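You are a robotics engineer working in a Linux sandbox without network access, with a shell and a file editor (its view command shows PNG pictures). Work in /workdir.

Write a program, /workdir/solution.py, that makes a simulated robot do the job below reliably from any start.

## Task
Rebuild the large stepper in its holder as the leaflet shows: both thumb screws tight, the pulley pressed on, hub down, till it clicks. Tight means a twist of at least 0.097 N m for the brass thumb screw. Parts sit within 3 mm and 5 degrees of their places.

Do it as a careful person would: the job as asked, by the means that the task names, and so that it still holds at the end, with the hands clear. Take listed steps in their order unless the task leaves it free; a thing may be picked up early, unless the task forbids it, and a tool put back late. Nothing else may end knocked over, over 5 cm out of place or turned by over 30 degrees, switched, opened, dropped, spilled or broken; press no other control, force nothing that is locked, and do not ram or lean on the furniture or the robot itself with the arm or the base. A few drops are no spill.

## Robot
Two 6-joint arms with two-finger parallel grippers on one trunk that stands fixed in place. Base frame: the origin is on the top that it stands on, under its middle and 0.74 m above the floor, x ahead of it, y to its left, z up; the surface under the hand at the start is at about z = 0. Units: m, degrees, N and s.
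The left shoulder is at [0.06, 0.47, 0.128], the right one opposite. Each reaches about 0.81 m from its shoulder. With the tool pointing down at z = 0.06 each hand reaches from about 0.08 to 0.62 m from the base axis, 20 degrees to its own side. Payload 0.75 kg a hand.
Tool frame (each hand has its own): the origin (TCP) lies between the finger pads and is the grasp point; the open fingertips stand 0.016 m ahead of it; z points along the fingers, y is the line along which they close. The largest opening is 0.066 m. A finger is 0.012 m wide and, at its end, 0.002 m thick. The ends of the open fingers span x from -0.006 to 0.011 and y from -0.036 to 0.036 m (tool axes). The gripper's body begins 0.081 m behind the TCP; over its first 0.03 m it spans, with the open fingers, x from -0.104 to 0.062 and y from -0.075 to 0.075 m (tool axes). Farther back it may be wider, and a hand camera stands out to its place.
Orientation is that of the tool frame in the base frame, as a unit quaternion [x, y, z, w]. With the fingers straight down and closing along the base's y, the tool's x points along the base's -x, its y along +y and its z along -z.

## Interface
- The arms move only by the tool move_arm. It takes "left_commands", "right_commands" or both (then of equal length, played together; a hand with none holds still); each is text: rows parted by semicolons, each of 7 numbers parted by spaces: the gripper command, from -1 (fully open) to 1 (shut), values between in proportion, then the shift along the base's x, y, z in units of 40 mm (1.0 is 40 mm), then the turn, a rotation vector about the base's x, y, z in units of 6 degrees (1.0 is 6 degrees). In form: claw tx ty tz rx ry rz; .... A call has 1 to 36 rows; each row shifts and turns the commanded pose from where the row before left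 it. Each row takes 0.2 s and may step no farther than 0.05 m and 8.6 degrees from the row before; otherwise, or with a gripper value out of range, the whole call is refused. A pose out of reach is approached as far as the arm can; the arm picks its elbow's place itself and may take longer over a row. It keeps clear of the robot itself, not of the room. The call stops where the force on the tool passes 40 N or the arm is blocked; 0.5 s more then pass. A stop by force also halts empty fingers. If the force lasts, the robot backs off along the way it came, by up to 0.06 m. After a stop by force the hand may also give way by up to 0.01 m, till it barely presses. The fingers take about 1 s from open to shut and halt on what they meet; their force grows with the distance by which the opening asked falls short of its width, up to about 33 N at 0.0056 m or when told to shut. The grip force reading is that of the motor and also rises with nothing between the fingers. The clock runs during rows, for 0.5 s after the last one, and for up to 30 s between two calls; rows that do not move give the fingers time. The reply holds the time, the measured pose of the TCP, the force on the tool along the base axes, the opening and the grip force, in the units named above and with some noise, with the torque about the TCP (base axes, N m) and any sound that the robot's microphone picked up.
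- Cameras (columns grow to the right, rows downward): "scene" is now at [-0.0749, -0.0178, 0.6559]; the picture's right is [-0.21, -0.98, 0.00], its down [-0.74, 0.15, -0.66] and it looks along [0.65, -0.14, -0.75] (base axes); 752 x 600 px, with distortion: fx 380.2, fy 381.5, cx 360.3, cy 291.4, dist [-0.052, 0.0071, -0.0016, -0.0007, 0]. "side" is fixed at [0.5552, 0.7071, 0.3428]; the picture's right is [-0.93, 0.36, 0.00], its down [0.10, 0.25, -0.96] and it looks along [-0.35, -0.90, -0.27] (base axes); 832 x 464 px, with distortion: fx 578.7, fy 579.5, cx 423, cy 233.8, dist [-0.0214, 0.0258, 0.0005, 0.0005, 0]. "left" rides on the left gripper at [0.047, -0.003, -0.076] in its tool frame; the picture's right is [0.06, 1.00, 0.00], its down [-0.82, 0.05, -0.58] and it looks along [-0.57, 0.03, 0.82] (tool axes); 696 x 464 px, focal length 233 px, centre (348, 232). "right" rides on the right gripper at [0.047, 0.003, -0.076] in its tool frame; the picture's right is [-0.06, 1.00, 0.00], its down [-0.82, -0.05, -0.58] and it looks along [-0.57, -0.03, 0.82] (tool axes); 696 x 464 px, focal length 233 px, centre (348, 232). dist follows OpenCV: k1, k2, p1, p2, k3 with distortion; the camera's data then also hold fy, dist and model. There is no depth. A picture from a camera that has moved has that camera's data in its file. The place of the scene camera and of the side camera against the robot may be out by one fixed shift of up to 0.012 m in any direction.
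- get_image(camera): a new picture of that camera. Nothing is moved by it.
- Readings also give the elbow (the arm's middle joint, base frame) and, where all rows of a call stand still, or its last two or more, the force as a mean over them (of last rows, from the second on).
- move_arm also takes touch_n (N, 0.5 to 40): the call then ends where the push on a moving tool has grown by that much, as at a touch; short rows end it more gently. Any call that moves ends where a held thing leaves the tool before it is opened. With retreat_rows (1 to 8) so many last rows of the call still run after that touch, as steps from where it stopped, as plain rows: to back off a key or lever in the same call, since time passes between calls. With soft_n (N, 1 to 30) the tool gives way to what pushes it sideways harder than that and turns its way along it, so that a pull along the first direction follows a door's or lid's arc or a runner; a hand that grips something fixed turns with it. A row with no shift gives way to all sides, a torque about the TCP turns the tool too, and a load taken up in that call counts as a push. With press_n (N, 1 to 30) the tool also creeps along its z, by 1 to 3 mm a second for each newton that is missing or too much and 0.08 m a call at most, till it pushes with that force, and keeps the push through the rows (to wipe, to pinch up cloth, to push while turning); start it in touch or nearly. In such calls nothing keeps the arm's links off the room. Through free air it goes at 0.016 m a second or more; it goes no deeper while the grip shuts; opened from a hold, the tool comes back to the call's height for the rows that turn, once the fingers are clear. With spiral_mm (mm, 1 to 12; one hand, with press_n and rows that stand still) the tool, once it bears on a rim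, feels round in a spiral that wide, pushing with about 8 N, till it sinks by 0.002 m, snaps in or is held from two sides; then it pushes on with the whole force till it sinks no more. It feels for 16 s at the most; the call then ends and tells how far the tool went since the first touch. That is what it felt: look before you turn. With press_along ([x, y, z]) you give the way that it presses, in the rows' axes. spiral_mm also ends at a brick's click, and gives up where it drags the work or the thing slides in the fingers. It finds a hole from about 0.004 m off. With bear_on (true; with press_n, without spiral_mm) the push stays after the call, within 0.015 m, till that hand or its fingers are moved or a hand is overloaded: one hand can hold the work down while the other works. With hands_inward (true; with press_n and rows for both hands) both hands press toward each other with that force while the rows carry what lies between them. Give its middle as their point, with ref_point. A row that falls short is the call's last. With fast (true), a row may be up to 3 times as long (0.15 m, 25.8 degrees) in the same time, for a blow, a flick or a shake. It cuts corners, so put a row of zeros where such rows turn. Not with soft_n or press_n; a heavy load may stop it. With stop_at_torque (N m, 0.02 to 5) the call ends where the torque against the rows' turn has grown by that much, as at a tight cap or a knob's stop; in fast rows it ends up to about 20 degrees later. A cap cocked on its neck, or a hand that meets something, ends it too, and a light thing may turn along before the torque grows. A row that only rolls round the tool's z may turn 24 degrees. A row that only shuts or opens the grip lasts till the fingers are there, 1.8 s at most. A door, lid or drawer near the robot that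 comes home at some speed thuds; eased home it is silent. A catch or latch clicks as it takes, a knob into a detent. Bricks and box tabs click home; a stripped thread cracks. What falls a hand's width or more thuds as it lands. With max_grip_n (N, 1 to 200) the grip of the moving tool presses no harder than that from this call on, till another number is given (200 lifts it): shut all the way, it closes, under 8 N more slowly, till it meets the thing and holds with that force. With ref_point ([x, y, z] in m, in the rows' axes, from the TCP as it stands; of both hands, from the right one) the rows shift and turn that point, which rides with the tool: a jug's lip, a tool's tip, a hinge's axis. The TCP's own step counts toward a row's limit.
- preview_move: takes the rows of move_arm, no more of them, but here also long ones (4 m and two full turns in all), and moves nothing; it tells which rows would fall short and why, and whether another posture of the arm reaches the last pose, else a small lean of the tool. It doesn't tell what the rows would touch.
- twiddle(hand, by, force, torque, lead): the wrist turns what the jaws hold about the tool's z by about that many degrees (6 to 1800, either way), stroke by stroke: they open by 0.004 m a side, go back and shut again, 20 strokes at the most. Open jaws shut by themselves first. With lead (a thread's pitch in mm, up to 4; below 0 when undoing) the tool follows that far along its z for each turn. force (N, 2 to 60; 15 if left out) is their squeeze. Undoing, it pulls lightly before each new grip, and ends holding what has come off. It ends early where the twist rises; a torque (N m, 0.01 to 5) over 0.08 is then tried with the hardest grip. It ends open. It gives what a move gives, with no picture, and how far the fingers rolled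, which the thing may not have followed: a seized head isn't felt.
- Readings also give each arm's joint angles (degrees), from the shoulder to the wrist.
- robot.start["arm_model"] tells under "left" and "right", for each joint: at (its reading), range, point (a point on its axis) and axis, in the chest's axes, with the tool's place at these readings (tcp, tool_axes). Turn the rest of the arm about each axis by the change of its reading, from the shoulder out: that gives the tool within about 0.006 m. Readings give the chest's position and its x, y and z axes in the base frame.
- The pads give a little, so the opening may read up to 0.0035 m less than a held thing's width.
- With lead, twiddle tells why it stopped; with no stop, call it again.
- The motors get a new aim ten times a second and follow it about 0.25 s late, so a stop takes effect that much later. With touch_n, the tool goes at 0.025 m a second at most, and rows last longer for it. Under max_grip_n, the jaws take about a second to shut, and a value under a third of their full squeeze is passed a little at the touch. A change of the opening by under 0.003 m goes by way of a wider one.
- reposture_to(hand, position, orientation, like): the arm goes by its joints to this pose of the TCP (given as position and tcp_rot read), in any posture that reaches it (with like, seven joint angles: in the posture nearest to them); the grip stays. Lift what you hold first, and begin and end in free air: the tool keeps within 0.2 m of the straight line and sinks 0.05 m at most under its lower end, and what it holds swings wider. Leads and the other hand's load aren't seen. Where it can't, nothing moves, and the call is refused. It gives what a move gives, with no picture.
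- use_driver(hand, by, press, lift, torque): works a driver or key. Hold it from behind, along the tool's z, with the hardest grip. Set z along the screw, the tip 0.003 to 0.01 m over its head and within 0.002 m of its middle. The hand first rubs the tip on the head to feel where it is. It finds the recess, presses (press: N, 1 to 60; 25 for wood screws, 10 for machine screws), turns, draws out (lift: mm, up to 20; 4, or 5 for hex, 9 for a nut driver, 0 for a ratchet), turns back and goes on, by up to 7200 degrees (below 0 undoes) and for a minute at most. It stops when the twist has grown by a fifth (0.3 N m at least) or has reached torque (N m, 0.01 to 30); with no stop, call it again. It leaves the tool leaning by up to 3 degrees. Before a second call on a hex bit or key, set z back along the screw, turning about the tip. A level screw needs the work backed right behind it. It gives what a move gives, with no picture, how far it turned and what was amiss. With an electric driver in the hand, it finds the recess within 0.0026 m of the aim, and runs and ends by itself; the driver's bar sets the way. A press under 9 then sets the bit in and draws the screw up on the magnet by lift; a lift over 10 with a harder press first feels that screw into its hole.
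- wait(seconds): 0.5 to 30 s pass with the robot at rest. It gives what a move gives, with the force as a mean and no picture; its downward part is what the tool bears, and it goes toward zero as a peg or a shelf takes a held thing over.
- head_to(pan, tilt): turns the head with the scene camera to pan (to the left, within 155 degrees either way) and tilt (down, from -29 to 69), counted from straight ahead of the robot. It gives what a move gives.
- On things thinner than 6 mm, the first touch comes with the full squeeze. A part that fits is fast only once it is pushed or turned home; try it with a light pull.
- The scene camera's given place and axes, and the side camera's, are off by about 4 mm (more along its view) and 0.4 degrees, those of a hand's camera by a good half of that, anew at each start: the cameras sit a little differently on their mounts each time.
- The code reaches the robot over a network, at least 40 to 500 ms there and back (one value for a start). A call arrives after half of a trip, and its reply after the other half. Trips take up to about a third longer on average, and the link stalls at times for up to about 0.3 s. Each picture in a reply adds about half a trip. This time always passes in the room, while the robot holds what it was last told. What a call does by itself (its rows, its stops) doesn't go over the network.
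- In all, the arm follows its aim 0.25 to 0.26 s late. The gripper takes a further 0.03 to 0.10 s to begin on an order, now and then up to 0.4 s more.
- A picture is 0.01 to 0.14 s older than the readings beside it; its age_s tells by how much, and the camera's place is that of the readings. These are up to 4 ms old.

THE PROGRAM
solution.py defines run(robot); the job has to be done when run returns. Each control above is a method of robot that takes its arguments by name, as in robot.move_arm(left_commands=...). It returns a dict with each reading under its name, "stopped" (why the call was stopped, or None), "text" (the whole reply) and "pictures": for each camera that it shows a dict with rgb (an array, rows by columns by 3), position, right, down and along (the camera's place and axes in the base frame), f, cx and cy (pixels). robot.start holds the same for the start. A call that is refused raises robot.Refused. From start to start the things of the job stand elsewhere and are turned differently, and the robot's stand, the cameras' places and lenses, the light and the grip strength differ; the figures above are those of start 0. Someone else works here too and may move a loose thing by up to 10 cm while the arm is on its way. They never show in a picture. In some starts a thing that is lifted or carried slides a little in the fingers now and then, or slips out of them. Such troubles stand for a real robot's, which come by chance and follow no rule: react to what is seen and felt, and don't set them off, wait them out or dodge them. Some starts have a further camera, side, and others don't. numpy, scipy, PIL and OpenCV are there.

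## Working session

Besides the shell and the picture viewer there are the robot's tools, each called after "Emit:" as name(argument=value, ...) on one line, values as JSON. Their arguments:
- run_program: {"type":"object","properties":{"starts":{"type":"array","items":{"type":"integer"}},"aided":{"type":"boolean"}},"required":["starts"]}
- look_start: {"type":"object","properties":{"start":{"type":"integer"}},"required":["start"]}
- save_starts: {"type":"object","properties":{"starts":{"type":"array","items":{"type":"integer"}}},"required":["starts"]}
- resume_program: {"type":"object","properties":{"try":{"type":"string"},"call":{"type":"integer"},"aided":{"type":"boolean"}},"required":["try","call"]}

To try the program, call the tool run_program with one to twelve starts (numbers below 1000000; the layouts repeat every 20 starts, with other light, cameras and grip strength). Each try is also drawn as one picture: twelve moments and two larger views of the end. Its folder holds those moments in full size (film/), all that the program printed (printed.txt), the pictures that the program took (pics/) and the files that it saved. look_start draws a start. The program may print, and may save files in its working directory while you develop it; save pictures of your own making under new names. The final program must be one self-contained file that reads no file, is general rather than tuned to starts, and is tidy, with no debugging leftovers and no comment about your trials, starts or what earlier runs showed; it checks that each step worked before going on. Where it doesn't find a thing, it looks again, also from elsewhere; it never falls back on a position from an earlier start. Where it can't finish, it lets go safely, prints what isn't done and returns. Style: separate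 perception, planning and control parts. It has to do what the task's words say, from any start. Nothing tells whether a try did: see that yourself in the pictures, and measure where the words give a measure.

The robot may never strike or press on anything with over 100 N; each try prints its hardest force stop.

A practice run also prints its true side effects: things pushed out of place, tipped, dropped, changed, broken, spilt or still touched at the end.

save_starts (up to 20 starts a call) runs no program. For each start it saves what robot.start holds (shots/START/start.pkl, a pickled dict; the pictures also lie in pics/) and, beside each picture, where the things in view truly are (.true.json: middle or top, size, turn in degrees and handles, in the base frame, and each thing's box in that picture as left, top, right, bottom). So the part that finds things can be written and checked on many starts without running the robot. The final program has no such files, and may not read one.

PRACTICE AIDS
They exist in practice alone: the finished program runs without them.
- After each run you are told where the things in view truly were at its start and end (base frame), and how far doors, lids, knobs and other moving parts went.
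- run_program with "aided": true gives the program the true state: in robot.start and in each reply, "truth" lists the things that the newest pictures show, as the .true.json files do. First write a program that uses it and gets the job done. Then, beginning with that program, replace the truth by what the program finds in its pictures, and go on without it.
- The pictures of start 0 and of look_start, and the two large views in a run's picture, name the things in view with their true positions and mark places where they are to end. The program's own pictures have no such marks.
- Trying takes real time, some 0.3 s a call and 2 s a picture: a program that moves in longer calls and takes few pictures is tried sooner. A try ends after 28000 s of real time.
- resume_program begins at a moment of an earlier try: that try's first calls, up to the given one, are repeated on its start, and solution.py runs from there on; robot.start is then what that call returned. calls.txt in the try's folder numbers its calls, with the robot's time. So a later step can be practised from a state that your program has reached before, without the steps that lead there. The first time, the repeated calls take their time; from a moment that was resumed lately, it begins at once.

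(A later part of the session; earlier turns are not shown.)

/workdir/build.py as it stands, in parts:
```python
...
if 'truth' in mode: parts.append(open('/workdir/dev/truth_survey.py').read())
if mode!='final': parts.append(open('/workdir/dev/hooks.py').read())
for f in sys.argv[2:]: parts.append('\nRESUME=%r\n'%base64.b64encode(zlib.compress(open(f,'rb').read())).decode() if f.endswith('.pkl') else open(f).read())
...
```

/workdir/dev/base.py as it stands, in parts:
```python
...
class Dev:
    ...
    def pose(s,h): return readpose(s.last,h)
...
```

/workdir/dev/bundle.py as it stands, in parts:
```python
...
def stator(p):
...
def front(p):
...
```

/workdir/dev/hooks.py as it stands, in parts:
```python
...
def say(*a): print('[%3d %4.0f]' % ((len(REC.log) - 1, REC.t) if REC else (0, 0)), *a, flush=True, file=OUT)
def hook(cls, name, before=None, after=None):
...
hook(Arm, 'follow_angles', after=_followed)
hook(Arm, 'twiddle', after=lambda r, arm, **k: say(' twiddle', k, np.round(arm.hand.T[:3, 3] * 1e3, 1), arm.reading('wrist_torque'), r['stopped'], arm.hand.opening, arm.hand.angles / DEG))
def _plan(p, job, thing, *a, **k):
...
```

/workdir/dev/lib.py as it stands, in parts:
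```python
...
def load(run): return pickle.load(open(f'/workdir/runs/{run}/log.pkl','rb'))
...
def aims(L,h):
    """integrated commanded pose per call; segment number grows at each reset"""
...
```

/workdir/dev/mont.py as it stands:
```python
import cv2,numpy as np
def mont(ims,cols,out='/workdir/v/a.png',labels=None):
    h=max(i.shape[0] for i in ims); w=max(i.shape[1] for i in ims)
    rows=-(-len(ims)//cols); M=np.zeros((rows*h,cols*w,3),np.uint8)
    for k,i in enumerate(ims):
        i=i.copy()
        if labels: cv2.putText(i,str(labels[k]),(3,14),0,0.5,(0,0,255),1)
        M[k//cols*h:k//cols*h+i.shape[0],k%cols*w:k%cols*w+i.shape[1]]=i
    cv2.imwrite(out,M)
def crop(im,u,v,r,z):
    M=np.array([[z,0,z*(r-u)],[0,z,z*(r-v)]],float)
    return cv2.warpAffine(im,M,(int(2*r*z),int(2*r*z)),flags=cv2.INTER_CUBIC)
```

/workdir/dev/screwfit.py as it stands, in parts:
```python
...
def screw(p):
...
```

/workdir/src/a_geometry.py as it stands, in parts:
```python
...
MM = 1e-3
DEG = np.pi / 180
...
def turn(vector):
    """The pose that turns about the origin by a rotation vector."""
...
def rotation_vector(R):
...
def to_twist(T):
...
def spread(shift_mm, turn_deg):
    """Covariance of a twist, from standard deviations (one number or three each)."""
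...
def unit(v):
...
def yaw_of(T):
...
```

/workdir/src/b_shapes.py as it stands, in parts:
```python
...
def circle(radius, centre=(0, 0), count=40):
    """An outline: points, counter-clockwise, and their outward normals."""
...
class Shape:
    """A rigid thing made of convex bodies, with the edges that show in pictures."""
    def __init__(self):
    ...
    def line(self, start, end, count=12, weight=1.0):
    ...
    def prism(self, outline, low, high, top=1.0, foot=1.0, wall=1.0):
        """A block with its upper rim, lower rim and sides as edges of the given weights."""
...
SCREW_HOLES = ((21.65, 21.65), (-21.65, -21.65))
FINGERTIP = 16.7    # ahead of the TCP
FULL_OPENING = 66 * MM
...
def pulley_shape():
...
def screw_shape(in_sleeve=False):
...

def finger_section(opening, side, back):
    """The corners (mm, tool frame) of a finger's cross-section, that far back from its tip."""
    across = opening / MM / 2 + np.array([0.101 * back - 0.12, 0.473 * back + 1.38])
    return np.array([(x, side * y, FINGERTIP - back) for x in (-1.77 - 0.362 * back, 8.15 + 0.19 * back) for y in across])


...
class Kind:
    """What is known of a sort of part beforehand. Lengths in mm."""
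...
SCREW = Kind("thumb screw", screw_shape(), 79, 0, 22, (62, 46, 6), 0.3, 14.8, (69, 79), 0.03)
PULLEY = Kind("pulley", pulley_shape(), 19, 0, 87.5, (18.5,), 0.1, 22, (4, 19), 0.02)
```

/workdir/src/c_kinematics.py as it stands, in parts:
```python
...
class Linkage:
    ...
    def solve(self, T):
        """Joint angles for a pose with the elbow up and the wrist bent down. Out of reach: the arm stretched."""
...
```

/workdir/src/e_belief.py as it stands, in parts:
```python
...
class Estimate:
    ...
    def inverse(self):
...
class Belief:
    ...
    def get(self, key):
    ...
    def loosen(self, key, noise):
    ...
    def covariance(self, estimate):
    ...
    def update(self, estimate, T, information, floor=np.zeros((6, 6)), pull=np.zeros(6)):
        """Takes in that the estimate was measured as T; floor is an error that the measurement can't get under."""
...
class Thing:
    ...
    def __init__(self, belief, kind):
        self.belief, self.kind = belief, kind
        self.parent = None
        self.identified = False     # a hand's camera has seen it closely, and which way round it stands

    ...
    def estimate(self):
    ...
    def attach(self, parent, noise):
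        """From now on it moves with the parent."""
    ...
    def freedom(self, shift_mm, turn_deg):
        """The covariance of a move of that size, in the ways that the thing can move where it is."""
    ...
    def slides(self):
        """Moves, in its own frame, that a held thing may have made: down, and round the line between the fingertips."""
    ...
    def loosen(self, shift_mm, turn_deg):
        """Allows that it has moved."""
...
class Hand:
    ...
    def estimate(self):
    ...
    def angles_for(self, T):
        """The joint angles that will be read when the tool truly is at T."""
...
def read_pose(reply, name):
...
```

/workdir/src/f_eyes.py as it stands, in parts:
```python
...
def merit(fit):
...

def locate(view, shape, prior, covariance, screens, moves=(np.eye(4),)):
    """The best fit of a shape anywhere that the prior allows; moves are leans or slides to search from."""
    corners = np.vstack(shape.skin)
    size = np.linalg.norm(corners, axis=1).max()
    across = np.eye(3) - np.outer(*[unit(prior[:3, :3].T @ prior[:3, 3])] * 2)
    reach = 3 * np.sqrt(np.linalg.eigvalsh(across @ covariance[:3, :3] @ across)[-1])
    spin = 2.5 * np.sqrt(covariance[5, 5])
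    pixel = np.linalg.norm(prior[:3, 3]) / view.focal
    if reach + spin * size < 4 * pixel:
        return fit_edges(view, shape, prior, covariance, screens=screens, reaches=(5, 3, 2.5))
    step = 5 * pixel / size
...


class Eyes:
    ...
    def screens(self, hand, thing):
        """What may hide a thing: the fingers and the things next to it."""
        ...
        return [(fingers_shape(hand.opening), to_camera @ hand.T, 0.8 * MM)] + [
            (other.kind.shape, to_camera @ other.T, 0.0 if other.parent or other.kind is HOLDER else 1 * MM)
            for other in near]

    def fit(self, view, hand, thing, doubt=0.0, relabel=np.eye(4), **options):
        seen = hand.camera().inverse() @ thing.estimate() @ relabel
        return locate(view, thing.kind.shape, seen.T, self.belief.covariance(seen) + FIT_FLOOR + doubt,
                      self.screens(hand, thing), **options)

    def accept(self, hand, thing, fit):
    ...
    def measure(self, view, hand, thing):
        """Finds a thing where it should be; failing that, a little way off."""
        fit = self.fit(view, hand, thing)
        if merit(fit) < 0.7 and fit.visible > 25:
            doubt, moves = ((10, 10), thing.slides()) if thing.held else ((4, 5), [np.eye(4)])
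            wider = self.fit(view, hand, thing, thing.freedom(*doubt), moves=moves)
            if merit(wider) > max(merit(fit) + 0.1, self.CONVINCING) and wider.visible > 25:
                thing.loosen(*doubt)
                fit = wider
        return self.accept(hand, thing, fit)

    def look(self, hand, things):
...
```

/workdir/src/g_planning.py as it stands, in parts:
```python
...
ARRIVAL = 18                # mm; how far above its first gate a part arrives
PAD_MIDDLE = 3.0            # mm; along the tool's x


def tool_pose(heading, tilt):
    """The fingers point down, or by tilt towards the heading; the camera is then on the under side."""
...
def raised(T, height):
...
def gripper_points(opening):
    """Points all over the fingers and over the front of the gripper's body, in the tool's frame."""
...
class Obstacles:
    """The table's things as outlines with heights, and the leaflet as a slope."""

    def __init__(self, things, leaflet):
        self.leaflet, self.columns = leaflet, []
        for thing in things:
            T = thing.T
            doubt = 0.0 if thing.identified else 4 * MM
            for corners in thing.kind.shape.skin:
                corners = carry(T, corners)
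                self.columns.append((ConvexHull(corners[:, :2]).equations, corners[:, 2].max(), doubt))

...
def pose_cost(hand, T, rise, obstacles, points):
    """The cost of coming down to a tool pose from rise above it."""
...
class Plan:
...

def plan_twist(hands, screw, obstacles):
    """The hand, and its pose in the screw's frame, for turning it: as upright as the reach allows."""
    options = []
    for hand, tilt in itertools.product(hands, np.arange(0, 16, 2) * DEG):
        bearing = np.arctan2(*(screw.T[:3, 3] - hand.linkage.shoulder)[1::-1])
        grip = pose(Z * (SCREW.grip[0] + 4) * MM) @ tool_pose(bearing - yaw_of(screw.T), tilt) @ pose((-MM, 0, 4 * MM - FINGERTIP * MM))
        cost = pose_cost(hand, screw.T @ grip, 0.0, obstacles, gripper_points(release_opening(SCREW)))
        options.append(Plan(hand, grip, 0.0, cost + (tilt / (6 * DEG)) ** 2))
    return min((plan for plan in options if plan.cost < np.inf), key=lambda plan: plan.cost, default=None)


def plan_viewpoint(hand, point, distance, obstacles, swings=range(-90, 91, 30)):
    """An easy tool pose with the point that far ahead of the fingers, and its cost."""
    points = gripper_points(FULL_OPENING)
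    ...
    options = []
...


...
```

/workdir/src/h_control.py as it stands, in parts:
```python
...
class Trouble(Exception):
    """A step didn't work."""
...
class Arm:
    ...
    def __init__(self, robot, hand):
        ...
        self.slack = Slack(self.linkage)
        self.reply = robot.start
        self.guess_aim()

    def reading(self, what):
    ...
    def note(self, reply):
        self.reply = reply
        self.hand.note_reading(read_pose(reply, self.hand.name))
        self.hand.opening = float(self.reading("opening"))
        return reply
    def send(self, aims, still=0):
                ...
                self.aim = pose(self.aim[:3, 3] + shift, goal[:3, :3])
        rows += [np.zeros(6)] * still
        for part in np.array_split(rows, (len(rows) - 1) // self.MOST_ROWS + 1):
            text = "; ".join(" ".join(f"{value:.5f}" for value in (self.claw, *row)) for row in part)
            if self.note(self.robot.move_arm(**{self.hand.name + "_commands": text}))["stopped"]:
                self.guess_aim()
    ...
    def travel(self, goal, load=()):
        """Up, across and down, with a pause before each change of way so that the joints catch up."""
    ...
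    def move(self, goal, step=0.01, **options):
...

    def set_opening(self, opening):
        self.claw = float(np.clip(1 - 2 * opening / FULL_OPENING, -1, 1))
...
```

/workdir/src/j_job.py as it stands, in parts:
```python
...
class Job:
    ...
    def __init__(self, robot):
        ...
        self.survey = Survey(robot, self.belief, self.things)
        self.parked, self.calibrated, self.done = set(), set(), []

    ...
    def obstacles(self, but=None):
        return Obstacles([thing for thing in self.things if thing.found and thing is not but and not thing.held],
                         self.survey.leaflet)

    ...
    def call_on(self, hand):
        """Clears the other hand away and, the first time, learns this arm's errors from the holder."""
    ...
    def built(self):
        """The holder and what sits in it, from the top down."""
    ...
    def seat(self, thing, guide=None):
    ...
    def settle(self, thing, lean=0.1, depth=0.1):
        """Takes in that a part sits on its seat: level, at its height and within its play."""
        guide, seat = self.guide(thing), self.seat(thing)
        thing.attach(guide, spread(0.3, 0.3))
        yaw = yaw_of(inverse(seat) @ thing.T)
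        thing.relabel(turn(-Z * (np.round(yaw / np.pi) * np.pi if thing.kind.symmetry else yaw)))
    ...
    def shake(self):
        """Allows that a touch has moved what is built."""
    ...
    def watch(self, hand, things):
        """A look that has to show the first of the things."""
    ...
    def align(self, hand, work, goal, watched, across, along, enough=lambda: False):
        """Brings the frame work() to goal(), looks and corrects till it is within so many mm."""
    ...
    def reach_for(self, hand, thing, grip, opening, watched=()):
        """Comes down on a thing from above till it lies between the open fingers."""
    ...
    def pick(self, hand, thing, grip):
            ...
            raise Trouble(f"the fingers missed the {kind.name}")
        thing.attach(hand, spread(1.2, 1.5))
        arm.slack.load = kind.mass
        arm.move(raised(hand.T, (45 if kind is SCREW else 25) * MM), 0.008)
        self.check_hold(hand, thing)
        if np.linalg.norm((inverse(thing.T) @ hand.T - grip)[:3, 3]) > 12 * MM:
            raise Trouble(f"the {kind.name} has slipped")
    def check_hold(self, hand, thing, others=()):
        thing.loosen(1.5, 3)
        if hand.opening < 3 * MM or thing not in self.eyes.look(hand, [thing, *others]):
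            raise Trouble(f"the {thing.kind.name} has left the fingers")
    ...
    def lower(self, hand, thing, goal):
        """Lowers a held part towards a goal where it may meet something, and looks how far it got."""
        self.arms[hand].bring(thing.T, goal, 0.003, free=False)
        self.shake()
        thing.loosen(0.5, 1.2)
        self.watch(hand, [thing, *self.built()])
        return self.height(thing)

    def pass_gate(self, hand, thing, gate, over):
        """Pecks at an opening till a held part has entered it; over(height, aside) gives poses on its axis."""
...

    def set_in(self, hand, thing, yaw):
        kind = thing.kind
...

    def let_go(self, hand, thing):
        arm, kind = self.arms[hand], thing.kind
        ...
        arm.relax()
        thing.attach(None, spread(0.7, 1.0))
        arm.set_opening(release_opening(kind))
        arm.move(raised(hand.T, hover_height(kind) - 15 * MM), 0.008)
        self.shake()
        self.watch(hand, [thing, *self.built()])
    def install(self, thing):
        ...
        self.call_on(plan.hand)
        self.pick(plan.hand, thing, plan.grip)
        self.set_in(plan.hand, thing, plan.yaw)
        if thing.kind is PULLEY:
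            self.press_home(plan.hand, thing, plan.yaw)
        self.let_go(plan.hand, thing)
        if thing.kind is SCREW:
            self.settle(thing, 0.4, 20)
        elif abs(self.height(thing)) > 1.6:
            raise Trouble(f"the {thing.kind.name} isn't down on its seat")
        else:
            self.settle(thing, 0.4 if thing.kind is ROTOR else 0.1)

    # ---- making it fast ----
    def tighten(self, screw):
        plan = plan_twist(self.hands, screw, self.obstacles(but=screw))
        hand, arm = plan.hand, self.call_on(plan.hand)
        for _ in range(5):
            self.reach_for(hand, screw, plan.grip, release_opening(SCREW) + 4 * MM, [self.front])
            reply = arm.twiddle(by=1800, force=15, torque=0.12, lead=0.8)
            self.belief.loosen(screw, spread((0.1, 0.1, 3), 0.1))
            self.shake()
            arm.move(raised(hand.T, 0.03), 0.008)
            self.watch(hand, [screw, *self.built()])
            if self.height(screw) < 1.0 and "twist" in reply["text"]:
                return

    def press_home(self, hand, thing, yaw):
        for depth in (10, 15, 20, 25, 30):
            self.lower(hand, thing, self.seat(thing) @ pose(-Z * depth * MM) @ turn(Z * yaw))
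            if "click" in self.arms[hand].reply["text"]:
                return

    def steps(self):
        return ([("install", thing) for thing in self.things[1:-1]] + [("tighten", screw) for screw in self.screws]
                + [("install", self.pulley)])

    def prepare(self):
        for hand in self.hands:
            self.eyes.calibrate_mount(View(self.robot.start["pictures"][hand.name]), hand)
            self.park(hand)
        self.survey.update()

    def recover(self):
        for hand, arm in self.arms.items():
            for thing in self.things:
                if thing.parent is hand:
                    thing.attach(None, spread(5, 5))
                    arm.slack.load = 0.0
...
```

```bash
cd /workdir && cat > /tmp/a.py <<'E'
import sys; sys.path.insert(0,'/workdir/dev')
from lib import *
L,D=load('011_start2')
for n,e in enumerate(L):
    if 'heard' in e.get('text',''):
        print(n,[k for k in e if k not in('text',)], e.get('heard')); print([l for l in e['text'].split('\n') if 'heard' in l])
# wrist torque about tool z in free moves vs roll lag
out=[]
for n,e,A,seg in aims(L,'right'):
    if seg>0: break
    T=read_pose(e,'right'); tz=np.array(e['right_wrist_torque'])@T[:3,2]
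    out.append((n,tz,rotation_vector(inverse(T)@A)[2]/DEG,e['right_joint angles'][-1]))
print(np.array(out)[::3])
for n,e in enumerate(L):
    if e['call']=='twiddle': print(n,[l for l in e['text'].split('\n') if not l.startswith(('left','chest','head','truth','right_j','right_e','right_t','right_p'))])
E
python3 /tmp/a.py | cut -c1-420
```

```text
332 ['stopped', 't', 'left_position', 'left_tcp_rot', 'left_contact_force', 'left_wrist_torque', 'left_opening', 'left_grasp_force', 'left_joint angles', 'left_elbow', 'right_position', 'right_tcp_rot', 'right_contact_force', 'right_wrist_torque', 'right_opening', 'right_grasp_force', 'right_joint angles', 'right_elbow', "right joints allow a turn about the tool's z of", 'chest position', 'chest axes', 'head pan, til
['heard: snap']
360 ['stopped', 't', 'left_position', 'left_tcp_rot', 'left_contact_force', 'left_wrist_torque', 'left_opening', 'left_grasp_force', 'left_joint angles', 'left_elbow', 'right_position', 'right_tcp_rot', 'right_contact_force', 'right_wrist_torque', 'right_opening', 'right_grasp_force', 'right_joint angles', 'right_elbow', "left joints allow a turn about the tool's z of", 'chest position', 'chest axes', 'head pan, tilt
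['heard: pop']
368 ['stopped', 't', 'left_position', 'left_tcp_rot', 'left_contact_force', 'left_wrist_torque', 'left_opening', 'left_grasp_force', 'left_joint angles', 'left_elbow', 'right_position', 'right_tcp_rot', 'right_contact_force', 'right_wrist_torque', 'right_opening', 'right_grasp_force', 'right_joint angles', 'right_elbow', "left joints allow a turn about the tool's z of", 'chest position', 'chest axes', 'head pan, tilt
['heard: snap']
[[  2.     0.03  -0.34   2.3 ]
 [ 59.    -0.06  -0.35   2.4 ]
 [ 65.    -0.02  -0.4   -7.7 ]
 [ 70.     0.     0.05  -8.1 ]
 [ 76.    -0.06   0.17  -3.  ]
 [ 82.    -0.06   0.09  -3.2 ]
 [ 88.    -0.01  -0.25  -3.2 ]
 [ 92.    -0.02   0.11  -3.1 ]
 [ 98.    -0.04   0.1   75.9 ]
 [103.     0.02   0.57  74.5 ]
 [109.    -0.04  -0.03  -1.1 ]
 [115.     0.11  -0.23  -1.2 ]
 [121.    -0.     0.43  -1.7 ]
 [127.     0.02   0.06  -1.3 ]
 [133.     0.    -0.08  -0.9 ]
 [137.    -0.03   0.19  -0.9 ]
 [143.    -0.03  -0.27  -7.  ]
 [149.     0.03  -0.39  -7.4 ]
 [154.    -0.07   0.11  -6.5 ]
 [160.    -0.1    0.18  54.9 ]
 [166.    -0.04   0.77  55.6 ]
 [172.    -0.05   0.04  56.4 ]
 [178.    -0.02   0.03  61.7 ]
 [183.     0.02   0.8   62.2 ]
 [188.     0.03   0.06 -55.2 ]
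 [194.    -0.02  -0.44 -59.5 ]
 [199.     0.07  -0.21  17.6 ]
 [205.     0.02  -0.    17.  ]
 [210.    -0.     0.27  16.3 ]
 [311.     0.08  -0.18   2.3 ]
 [317.     0.03  -0.63 -28.1 ]
 [323.    -0.05  -0.63 -27.7 ]
 [328.    -0.04   0.34  17.5 ]
 [334.    -0.04   0.02  18.3 ]
 [340.    -0.07  -0.2   21.6 ]
 [345.    -0.05   0.26  24.6 ]
 [349.     0.03  -0.3    4.7 ]]
220 ['t: 391.9', 'right_contact_force: [-0.6, 0.7, -0.2]', 'right_mean force: [0.78, 0.79, 0.04]', 'right_wrist_torque: [0.01, -0.04, -0.04]', 'right_opening: 0.0241', 'right_grasp_force: 0.0', 'fingers rolled: 36.0', 'strokes: 1', 'stopped: the grip shut on nothing']
229 ['t: 472.1', 'right_contact_force: [0.3, 0.2, -0.9]', 'right_mean force: [0.17, 0.12, -0.05]', 'right_wrist_torque: [-0.03, -0.02, 0.0]', 'right_opening: 0.0241', 'right_grasp_force: 0.0', 'fingers rolled: 175.0', 'strokes: 3', 'stopped: the grip shut on nothing']
238 ['t: 534.7', 'right_contact_force: [0.3, -0.9, 0.2]', 'right_mean force: [-0.12, 0.15, 0.09]', 'right_wrist_torque: [0.0, -0.03, -0.02]', 'right_opening: 0.0241', 'right_grasp_force: 0.1', 'fingers rolled: 26.0', 'strokes: 2', 'stopped: the twist at the wrist rose to the torque asked for']
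247 ['t: 593.1', 'right_contact_force: [0.0, -0.1, 0.1]', 'right_mean force: [0.03, 0.14, 0.11]', 'right_wrist_torque: [0.0, -0.01, -0.02]', 'right_opening: 0.0241', 'right_grasp_force: 0.1', 'fingers rolled: 31.0', 'strokes: 2', 'stopped: the twist at the wrist rose to the torque asked for']
256 ['t: 649.5', 'right_contact_force: [0.0, -0.3, 0.2]', 'right_wrist_torque: [-0.01, -0.01, -0.02]', 'right_opening: 0.0241', 'right_grasp_force: 0.0', 'stopped: the force on the tool changed by as much as was asked; the commanded pose is now the measured one', 'fingers rolled: 150.0', 'strokes: 2']
265 ['t: 722.2', 'right_contact_force: [0.0, 0.2, 0.1]', 'right_mean force: [-0.06, -0.09, 0.03]', 'right_wrist_torque: [-0.02, -0.04, 0.01]', 'right_opening: 0.0241', 'right_grasp_force: 0.1', 'fingers rolled: 152.0', 'strokes: 3', 'stopped: the grip shut on nothing']
276 ['t: 785.5', 'right_contact_force: [0.0, -0.9, -0.8]', 'right_mean force: [-0.12, 0.07, -0.03]', 'right_wrist_torque: [-0.05, 0.01, 0.0]', 'right_opening: 0.0241', 'right_grasp_force: 0.0', 'fingers rolled: 31.0', 'strokes: 2', 'stopped: the twist at the wrist rose to the torque asked for']
287 ['t: 826.8', 'right_contact_force: [0.7, -0.7, 0.3]', 'right_wrist_torque: [-0.01, 0.02, 0.0]', 'right_opening: 0.0241', 'right_grasp_force: 0.0', 'fingers rolled: 153.0', 'strokes: 5', 'stopped: the arm has no room for the strokes']
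298 ['t: 855.5', 'right_contact_force: [-0.2, 0.8, 0.0]', 'right_mean force: [0.02, -0.04, -0.04]', 'right_wrist_torque: [0.04, 0.01, -0.01]', 'right_opening: 0.0241', 'right_grasp_force: 0.1', 'fingers rolled: 13.0', 'strokes: 2', 'stopped: the twist at the wrist rose to the torque asked for']
307 ['t: 890.6', 'right_contact_force: [-0.7, -0.2, -0.4]', 'right_mean force: [0.1, 0.02, -0.01]', 'right_wrist_torque: [0.0, -0.02, -0.02]', 'right_opening: 0.0241', 'right_grasp_force: 0.0', 'fingers rolled: 31.0', 'strokes: 2', 'stopped: the twist at the wrist rose to the torque asked for']
```

```bash
cd /workdir && python3 - <<'E'
import re
def sub(f,a,b,n=1):
    s=open(f).read(); assert a in s,(f,a); open(f,'w').write(s.replace(a,b) if n==0 else s.replace(a,b,n))
# shapes
sub('src/b_shapes.py','''def finger_section(''','''def sleeve_shape():
    shape = Shape()
    shape.prism(circle(6.9, count=16), 0, 34)
    return shape


def finger_section(''')
sub('src/b_shapes.py','''PULLEY = Kind("pulley", pulley_shape(), 19, 0, 87.5, (18.5,), 0.1, 22, (4, 19), 0.02)
''','''PULLEY = Kind("pulley", pulley_shape(), 19, 0, 87.5, (18.5,), 0.1, 22, (4, 19), 0.02)
SLEEVED_SCREW, SLEEVE = screw_shape(in_sleeve=True), sleeve_shape()
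''')
# belief
sub('src/e_belief.py','''        self.parent = None
        self.identified = False ''','''        self.shape = SLEEVED_SCREW if kind is SCREW else kind.shape
        self.parent = None
        self.identified = False ''')
for f in ('src/f_eyes.py','src/g_planning.py','src/j_job.py'):
    s=open(f).read(); s=s.replace('thing.kind.shape','thing.shape').replace('other.kind.shape','other.shape'); open(f,'w').write(s)
# eyes
sub('src/f_eyes.py','''def locate(view, shape, prior, covariance, screens, moves=(np.eye(4),)):
    """The best fit of a shape anywhere that the prior allows; moves are leans or slides to search from."""''',
'''def locate(view, shape, prior, covariance, screens, moves=(np.eye(4),), round_=False):
    """The best fit of a shape anywhere that the prior allows; moves are leans or slides to search from."""''')
sub('src/f_eyes.py','''    spin = 2.5 * np.sqrt(covariance[5, 5])
    pixel = np.linalg.norm(prior[:3, 3]) / view.focal
    if reach + spin * size < 4 * pixel:''','''    spin = 0.0 if round_ else 2.5 * np.sqrt(covariance[5, 5])
    pixel = np.linalg.norm(prior[:3, 3]) / view.focal
    if reach + spin * size < 4 * pixel and len(moves) == 1:''')
sub('src/f_eyes.py','''                      self.screens(hand, thing), **options)''','''                      self.screens(hand, thing), round_=not thing.kind.symmetry, **options)''')
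sub('src/f_eyes.py','''        """Finds a thing where it should be; failing that, a little way off."""
        fit = self.fit(view, hand, thing)
        if merit(fit) < 0.7 and fit.visible > 25:
            doubt, moves = ((10, 10), thing.slides()) if thing.held else ((4, 5), [np.eye(4)])
            wider = self.fit(view, hand, thing, thing.freedom(*doubt), moves=moves)
            if merit(wider) > max(merit(fit) + 0.1, self.CONVINCING) and wider.visible > 25:
                thing.loosen(*doubt)
                fit = wider
        return self.accept(hand, thing, fit)
''','''        """Finds a thing where it should be, unless it shows clearly better a little way off."""
        fit, moved = self.fit(view, hand, thing), None
        if thing.held:
            searches = ((1.5, 2), 0.95, 0.035, [np.eye(4)]), ((5, 7), 0.7, 0.1, thing.slides())
        else:
            searches = ((4, 5), 0.7, 0.1, [np.eye(4)]),
        for doubt, content, gain, moves in searches:
            if merit(fit) < content and fit.visible > 25:
                wider = self.fit(view, hand, thing, thing.freedom(*doubt), moves=moves)
                if merit(wider) > max(merit(fit) + gain, self.CONVINCING) and wider.visible > 25:
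                    fit, moved = wider, doubt
        if moved:
            thing.loosen(*np.array(moved) * max(1.0, fit.surprise / 2))
        return self.accept(hand, thing, fit)
''')
# planning
sub('src/g_planning.py','''    def __init__(self, things, leaflet):
        self.leaflet, self.columns = leaflet, []
        for thing in things:
            T = thing.T
            doubt = 0.0 if thing.identified else 4 * MM
            for corners in thing.shape.skin:
''','''    def __init__(self, bodies, leaflet):
        """bodies: a shape, its pose and how far that may be off, for each."""
        self.leaflet, self.columns = leaflet, []
        for shape, T, doubt in bodies:
            for corners in shape.skin:
''')
# control
sub('src/h_control.py','''        self.reply = reply
        self.hand.note_reading''','''        self.reply = reply
        self.heard += " ".join(line for line in reply["text"].splitlines() if line.startswith("heard"))
        self.hand.note_reading''')
sub('src/h_control.py','''        self.reply = robot.start
''','''        self.reply, self.heard = robot.start, ""
''')
sub('src/h_control.py','''        rows += [np.zeros(6)] * still
        for part in np.array_split(rows, (len(rows) - 1) // self.MOST_ROWS + 1):
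            text = "; ".join(" ".join(f"{value:.5f}" for value in (self.claw, *row)) for row in part)
            if self.note(self.robot.move_arm(**{self.hand.name + "_commands": text}))["stopped"]:''','''        self.play(rows + [np.zeros(6)] * still)

    def play(self, rows, **options):
        for part in np.array_split(rows, (len(rows) - 1) // self.MOST_ROWS + 1):
            text = "; ".join(" ".join(f"{value:.5f}" for value in (self.claw, *row)) for row in part)
            if self.note(self.robot.move_arm(**{self.hand.name + "_commands": text}, **options))["stopped"]:''')
s=open('src/h_control.py').read()
s=s[:s.index('    def set_opening')]+'''    def set_opening(self, opening, squeeze=200):
        self.claw = float(np.clip(1 - 2 * opening / FULL_OPENING, -1, 1))
        self.play([np.zeros(6)], max_grip_n=squeeze)

    def roll(self, angle, pace=23 * DEG, still=0):
        """Turns the last joint alone."""
        count = int(np.ceil(abs(angle) / pace))
        self.play([np.r_[0, 0, 0, self.aim[:3, 2] * angle / count / (6 * DEG)]] * count + [np.zeros(6)] * still)
        self.aim = self.aim @ turn(Z * angle)

    def twist(self):
        """The torque that the wrist keeps up about the tool's axis, N m."""
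        return -float(self.reading("wrist_torque") @ self.hand.T[:3, 2])
'''
open('src/h_control.py','w').write(s)

s=open('src/j_job.py').read()
def rep(a,b):
    global s
    assert a in s,a
    s=s.replace(a,b,1)
rep('''        self.parked, self.calibrated, self.done = set(), set(), []''','''        self.parked, self.calibrated, self.done, self.sleeves = set(), set(), [], []''')
rep('''        return Obstacles([thing for thing in self.things if thing.found and thing is not but and not thing.held],
                         self.survey.leaflet)''','''        bodies = [(thing.shape, thing.T, 0.0 if thing.identified else 4 * MM)
                  for thing in self.things if thing.found and thing is not but and not thing.held]
        return Obstacles(bodies + [(SLEEVE, T, 0.0) for T in self.sleeves], self.survey.leaflet)''')
rep('''        thing.attach(hand, spread(1.2, 1.5))
        arm.slack.load = kind.mass
''','''        if thing.shape is SLEEVED_SCREW:
            self.sleeves.append(thing.T)
            thing.shape = kind.shape
        thing.attach(hand, spread(1.2, 1.5))
        arm.slack.load = kind.mass
''')
rep('''        self.check_hold(hand, thing)
        if np''','''        thing.loosen(1, 2)
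        self.check_hold(hand, thing)
        if np''')
rep('''        thing.loosen(1.5, 3)
        if hand''','''        thing.loosen(0.2, 0.3)
        if hand''')
rep('''        thing.loosen(0.5, 1.2)
        self.watch(hand, [thing, *self.built()])
        return self.height(thing)
''','''        thing.loosen(0.2, 0.3)
        self.watch(hand, [thing, *self.built()])
        return self.height(thing)
''')
a=s.index('    def set_in('); b=s.index('    def let_go(')
s=s[:a]+'''    def thread(self, screw):
        """Takes in that a screw passes through its hole in the front cap."""
        point = self.front.estimate().inverse() @ screw.estimate() @ pose(Z * (SCREW.gates[0] - 3 - self.height(screw)) * MM)
        miss = np.r_[np.array(SCREW_HOLES[self.screws.index(screw)]) * MM - point.T[:2, 3], 0]
        if np.linalg.norm(miss) > 3.5 * MM:
            raise Trouble("the thumb screw isn't in its hole")
        self.belief.update(point, pose(miss) @ point.T, np.diag([1, 1, 0, 0, 0, 0]) / (0.4 * MM) ** 2)

    def pass_stator(self, hand, screw, yaw):
        """Steers the loose front cap, by the screw that is in it, till the stator's hole takes the screw."""
        gate = SCREW.gates[1]
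        over = lambda height: pose(lead) @ self.seat(screw, self.stator) @ pose(Z * height * MM) @ turn(Z * yaw)
        lead = np.zeros(3)
        self.thread(screw)
        self.lower(hand, screw, over(gate + 5))
        for _ in range(2 * self.PECKS):
            self.thread(screw)
            if self.height(screw) < gate - 2.5:
                return True
            around = self.stator.T[:3, :3] @ unit([1, -1, 0])
            askew = around * (around @ (self.seat(screw, self.stator) - self.seat(screw))[:3, 3])
            if np.linalg.norm(askew) < 0.6 * MM and self.height(screw) > gate + 1.5:
                lead = 0.5 * lead
                self.lower(hand, screw, over(gate - 5))
            else:
                lead = askew + unit(askew) * min(np.linalg.norm(askew), 0.7 * MM)
                self.lower(hand, screw, over(gate + 4))
        return False

    def set_in(self, hand, thing, yaw):
        kind = thing.kind
        over = lambda height, aside=(0, 0): self.seat(thing) @ pose(np.r_[aside, height] * MM) @ turn(Z * yaw)
        self.travel(hand, over(kind.gates[0] + ARRIVAL) @ inverse(thing.T) @ hand.T)
        self.check_hold(hand, thing, self.built())
        if kind is SCREW:
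            if not (self.pass_gate(hand, thing, kind.gates[0], over) and self.pass_stator(hand, thing, yaw)):
                raise Trouble(f"the {kind.name} doesn't go in")
            for height in 20, 1:
                self.lower(hand, thing, over(height))
                self.thread(thing)
            return
        for gate in kind.gates:
            if not self.pass_gate(hand, thing, gate, over):
                raise Trouble(f"the {kind.name} doesn't go in")
        if self.height(thing) > 1 and kind is not PULLEY:
            self.lower(hand, thing, over(-5))

'''+s[b:]
rep('''        thing.attach(None, spread(0.7, 1.0))
        arm.set_opening''','''        thing.attach(None, spread(0.7, 1.0))
        if kind is SCREW:
            self.settle(thing, 0.3, 20)
        arm.set_opening''')
rep('''        if thing.kind is SCREW:
            self.settle(thing, 0.4, 20)
        elif abs(self.height(thing)) > 1.6:
            raise Trouble(f"the {thing.kind.name} isn't down on its seat")
        else:
''','''        if abs(self.height(thing)) > (8 if thing.kind is SCREW else np.clip(thing.kind.gates[-1] / 2, 1.6, 3)):
            raise Trouble(f"the {thing.kind.name} isn't down on its seat")
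        if thing.kind is not SCREW:
''')
rep('''        self.shake()
        self.watch(hand, [thing, *self.built()])

    def install''','''        self.shake()
        self.watch(hand, [thing] + [other for other in self.built() if other is not thing])

    def install''')
rep('''        thing.attach(guide, spread(0.3, 0.3))
''','''        thing.attach(guide, spread(1, 1) if thing.kind is SCREW else spread(0.3, 0.3))
''')
a=s.index('    def tighten('); b=s.index('    def steps(')
s=s[:a]+'''    def tighten(self, screw):
        plan = plan_twist(self.hands, screw, self.obstacles(but=screw))
        hand, arm = plan.hand, self.call_on(plan.hand)
        touch = pose(Z * SCREW.grip[0] * MM)
        self.reach_for(hand, screw, plan.grip, TWIST_OPENING, [self.front])
        for _ in range(16):
            arm.set_opening(0, 10)
            if hand.opening < 10 * MM:
                raise Trouble("the fingers missed the thumb screw")
            arm.roll(STROKE, still=2)
            twist = arm.twist()
            arm.set_opening(TWIST_OPENING)
            arm.roll(-STROKE)
            self.belief.loosen(screw, spread((0, 0, 0.7), 0))
            self.shake()
            self.watch(hand, [screw, self.front, self.holder])
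            if self.height(screw) < 1.0 and twist > 0.1:
                break
            error = to_twist(inverse(screw.T @ touch) @ hand.T @ inverse(plan.grip) @ touch)
            if np.linalg.norm(error[:2]) > 2 * MM or abs(error[2]) > 2.5 * MM:
                self.align(hand, lambda: hand.T @ inverse(plan.grip) @ touch, lambda: screw.T @ touch, [screw, self.front], 1.6, 2)
        self.probe(hand, screw)
        arm.move(raised(hand.T, 0.03), 0.008)

    def probe(self, hand, screw):
        pass

    def press_home(self, hand, thing, yaw):
        for depth in (5, 9, 13, 17, 22):
            if "snap" in self.arms[hand].heard:
                return
            self.lower(hand, thing, self.seat(thing) @ pose(-Z * depth * MM) @ turn(Z * yaw))

'''+s[b:]
rep('''        self.pick(plan.hand, thing, plan.grip)
''','''        self.pick(plan.hand, thing, plan.grip)
        self.arms[plan.hand].heard = ""
''')
open('src/j_job.py','w').write(s)

s=open('src/g_planning.py').read()
a=s.index('def plan_twist('); b=s.index('def plan_viewpoint(')
s=s[:a]+'''def plan_twist(hands, screw, obstacles):
    """The hand, and its pose in the screw's frame at the start of a stroke: as upright as the reach allows."""
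    options = []
    for hand, tilt in itertools.product(hands, np.arange(0, 16, 2) * DEG):
        bearing = np.arctan2(*(screw.T[:3, 3] - hand.linkage.shoulder)[1::-1])
        grip = pose(Z * (SCREW.grip[0] + 3) * MM) @ tool_pose(bearing - yaw_of(screw.T), tilt) @ pose((-MM, 0, (3 - FINGERTIP) * MM))
        cost = pose_cost(hand, screw.T @ grip, 0.0, obstacles, gripper_points(TWIST_OPENING))
        first = -STROKE / 2 - hand.angles_for(screw.T @ grip)[5]
        options.append(Plan(hand, grip @ turn(Z * first), 0.0, cost + (tilt / (6 * DEG)) ** 2))
    return min((plan for plan in options if plan.cost < np.inf), key=lambda plan: plan.cost, default=None)


'''+s[b:]
rep('''PAD_MIDDLE = 3.0            # mm; along the tool's x
''','''PAD_MIDDLE = 3.0            # mm; along the tool's x
STROKE = 310 * DEG          # of the wrist, at a thumb screw
TWIST_OPENING = 25 * MM     # clear of the screw's head and of the shaft beside it
''')
open('src/g_planning.py','w').write(s)

s=open('dev/hooks.py').read()
rep("hook(Arm, 'twiddle', after=lambda r, arm, **k: say(' twiddle', k, np.round(arm.hand.T[:3, 3] * 1e3, 1), arm.reading('wrist_torque'), r['stopped'], arm.hand.opening, arm.hand.angles / DEG))",
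"hook(Arm, 'roll', after=lambda r, arm, angle, *a, **k: say('ROLL %.0f twist %.3f lag %s pos %s open %.1f grip %.1f F %s' % (angle / DEG, arm.twist(), (arm.linkage.solve(arm.aim) - arm.hand.angles) / DEG, np.round(arm.hand.T[:3, 3] * 1e3, 1), arm.hand.opening * 1e3, arm.reading('grasp_force'), arm.reading('contact_force'))))")
open('dev/hooks.py','w').write(s)
E
cat > dev/x_probe.py <<'E'

def _probe(job, hand, screw):
    arm = job.arms[hand]
    second = screw is job.screws[1]
    for sq in (4, 6, 8, 10, 12, 15) + ((19, 25, 33) if second else ()):
        say('PROBE', sq)
        arm.set_opening(0, sq)
        arm.roll(25 * DEG, 8 * DEG, still=2)
        arm.roll(25 * DEG, 8 * DEG, still=2)
        arm.set_opening(TWIST_OPENING)
        arm.roll(-50 * DEG)
        job.belief.loosen(screw, spread((0, 0, 0.3), 0)); job.shake()
        job.watch(hand, [screw, job.front, job.holder])
Job.probe = _probe
E
python3 build.py truth dev/x_probe.py && python3 dev/plantest.py 2>&1 | tail -5
```

```text
built truth 1700 lines
15 rear l   0 0.9 | stat l   0 0.1 | roto r  10 0.1 | fron l  10 0.3 | thum r  20 0.3 | thum r  10 0.1 | pull l  20 0.5 [0.45 0.48] 2.7s
16 rear l   0 1.0 | stat l  10 0.1 | roto r  30 0.6 | fron l  10 0.4 | thum r  30 0.7 | thum r  38 1.2 | pull l  20 1.8 [0.57 0.51] 1.4s
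17 rear l  10 1.5 | stat l  10 0.3 | roto l  20 0.3 | fron l  20 0.6 | thum r  38 1.2 | thum r  38 1.5 | pull r  38 1.5 [0.6  0.54] 1.7s
18 rear l  20 1.1 | stat l   0 0.1 | roto l  10 0.1 | fron l  10 0.3 | thum r  20 0.3 | thum r  30 0.6 | pull r  20 0.5 [0.53 0.51] 2.7s
19 rear l   0 1.0 | stat l   0 0.0 | roto r  20 0.3 | fron r  20 0.7 | thum r  30 0.7 | thum r  20 0.3 | pull r  20 0.4 [0.49 0.5 ] 1.9s
```

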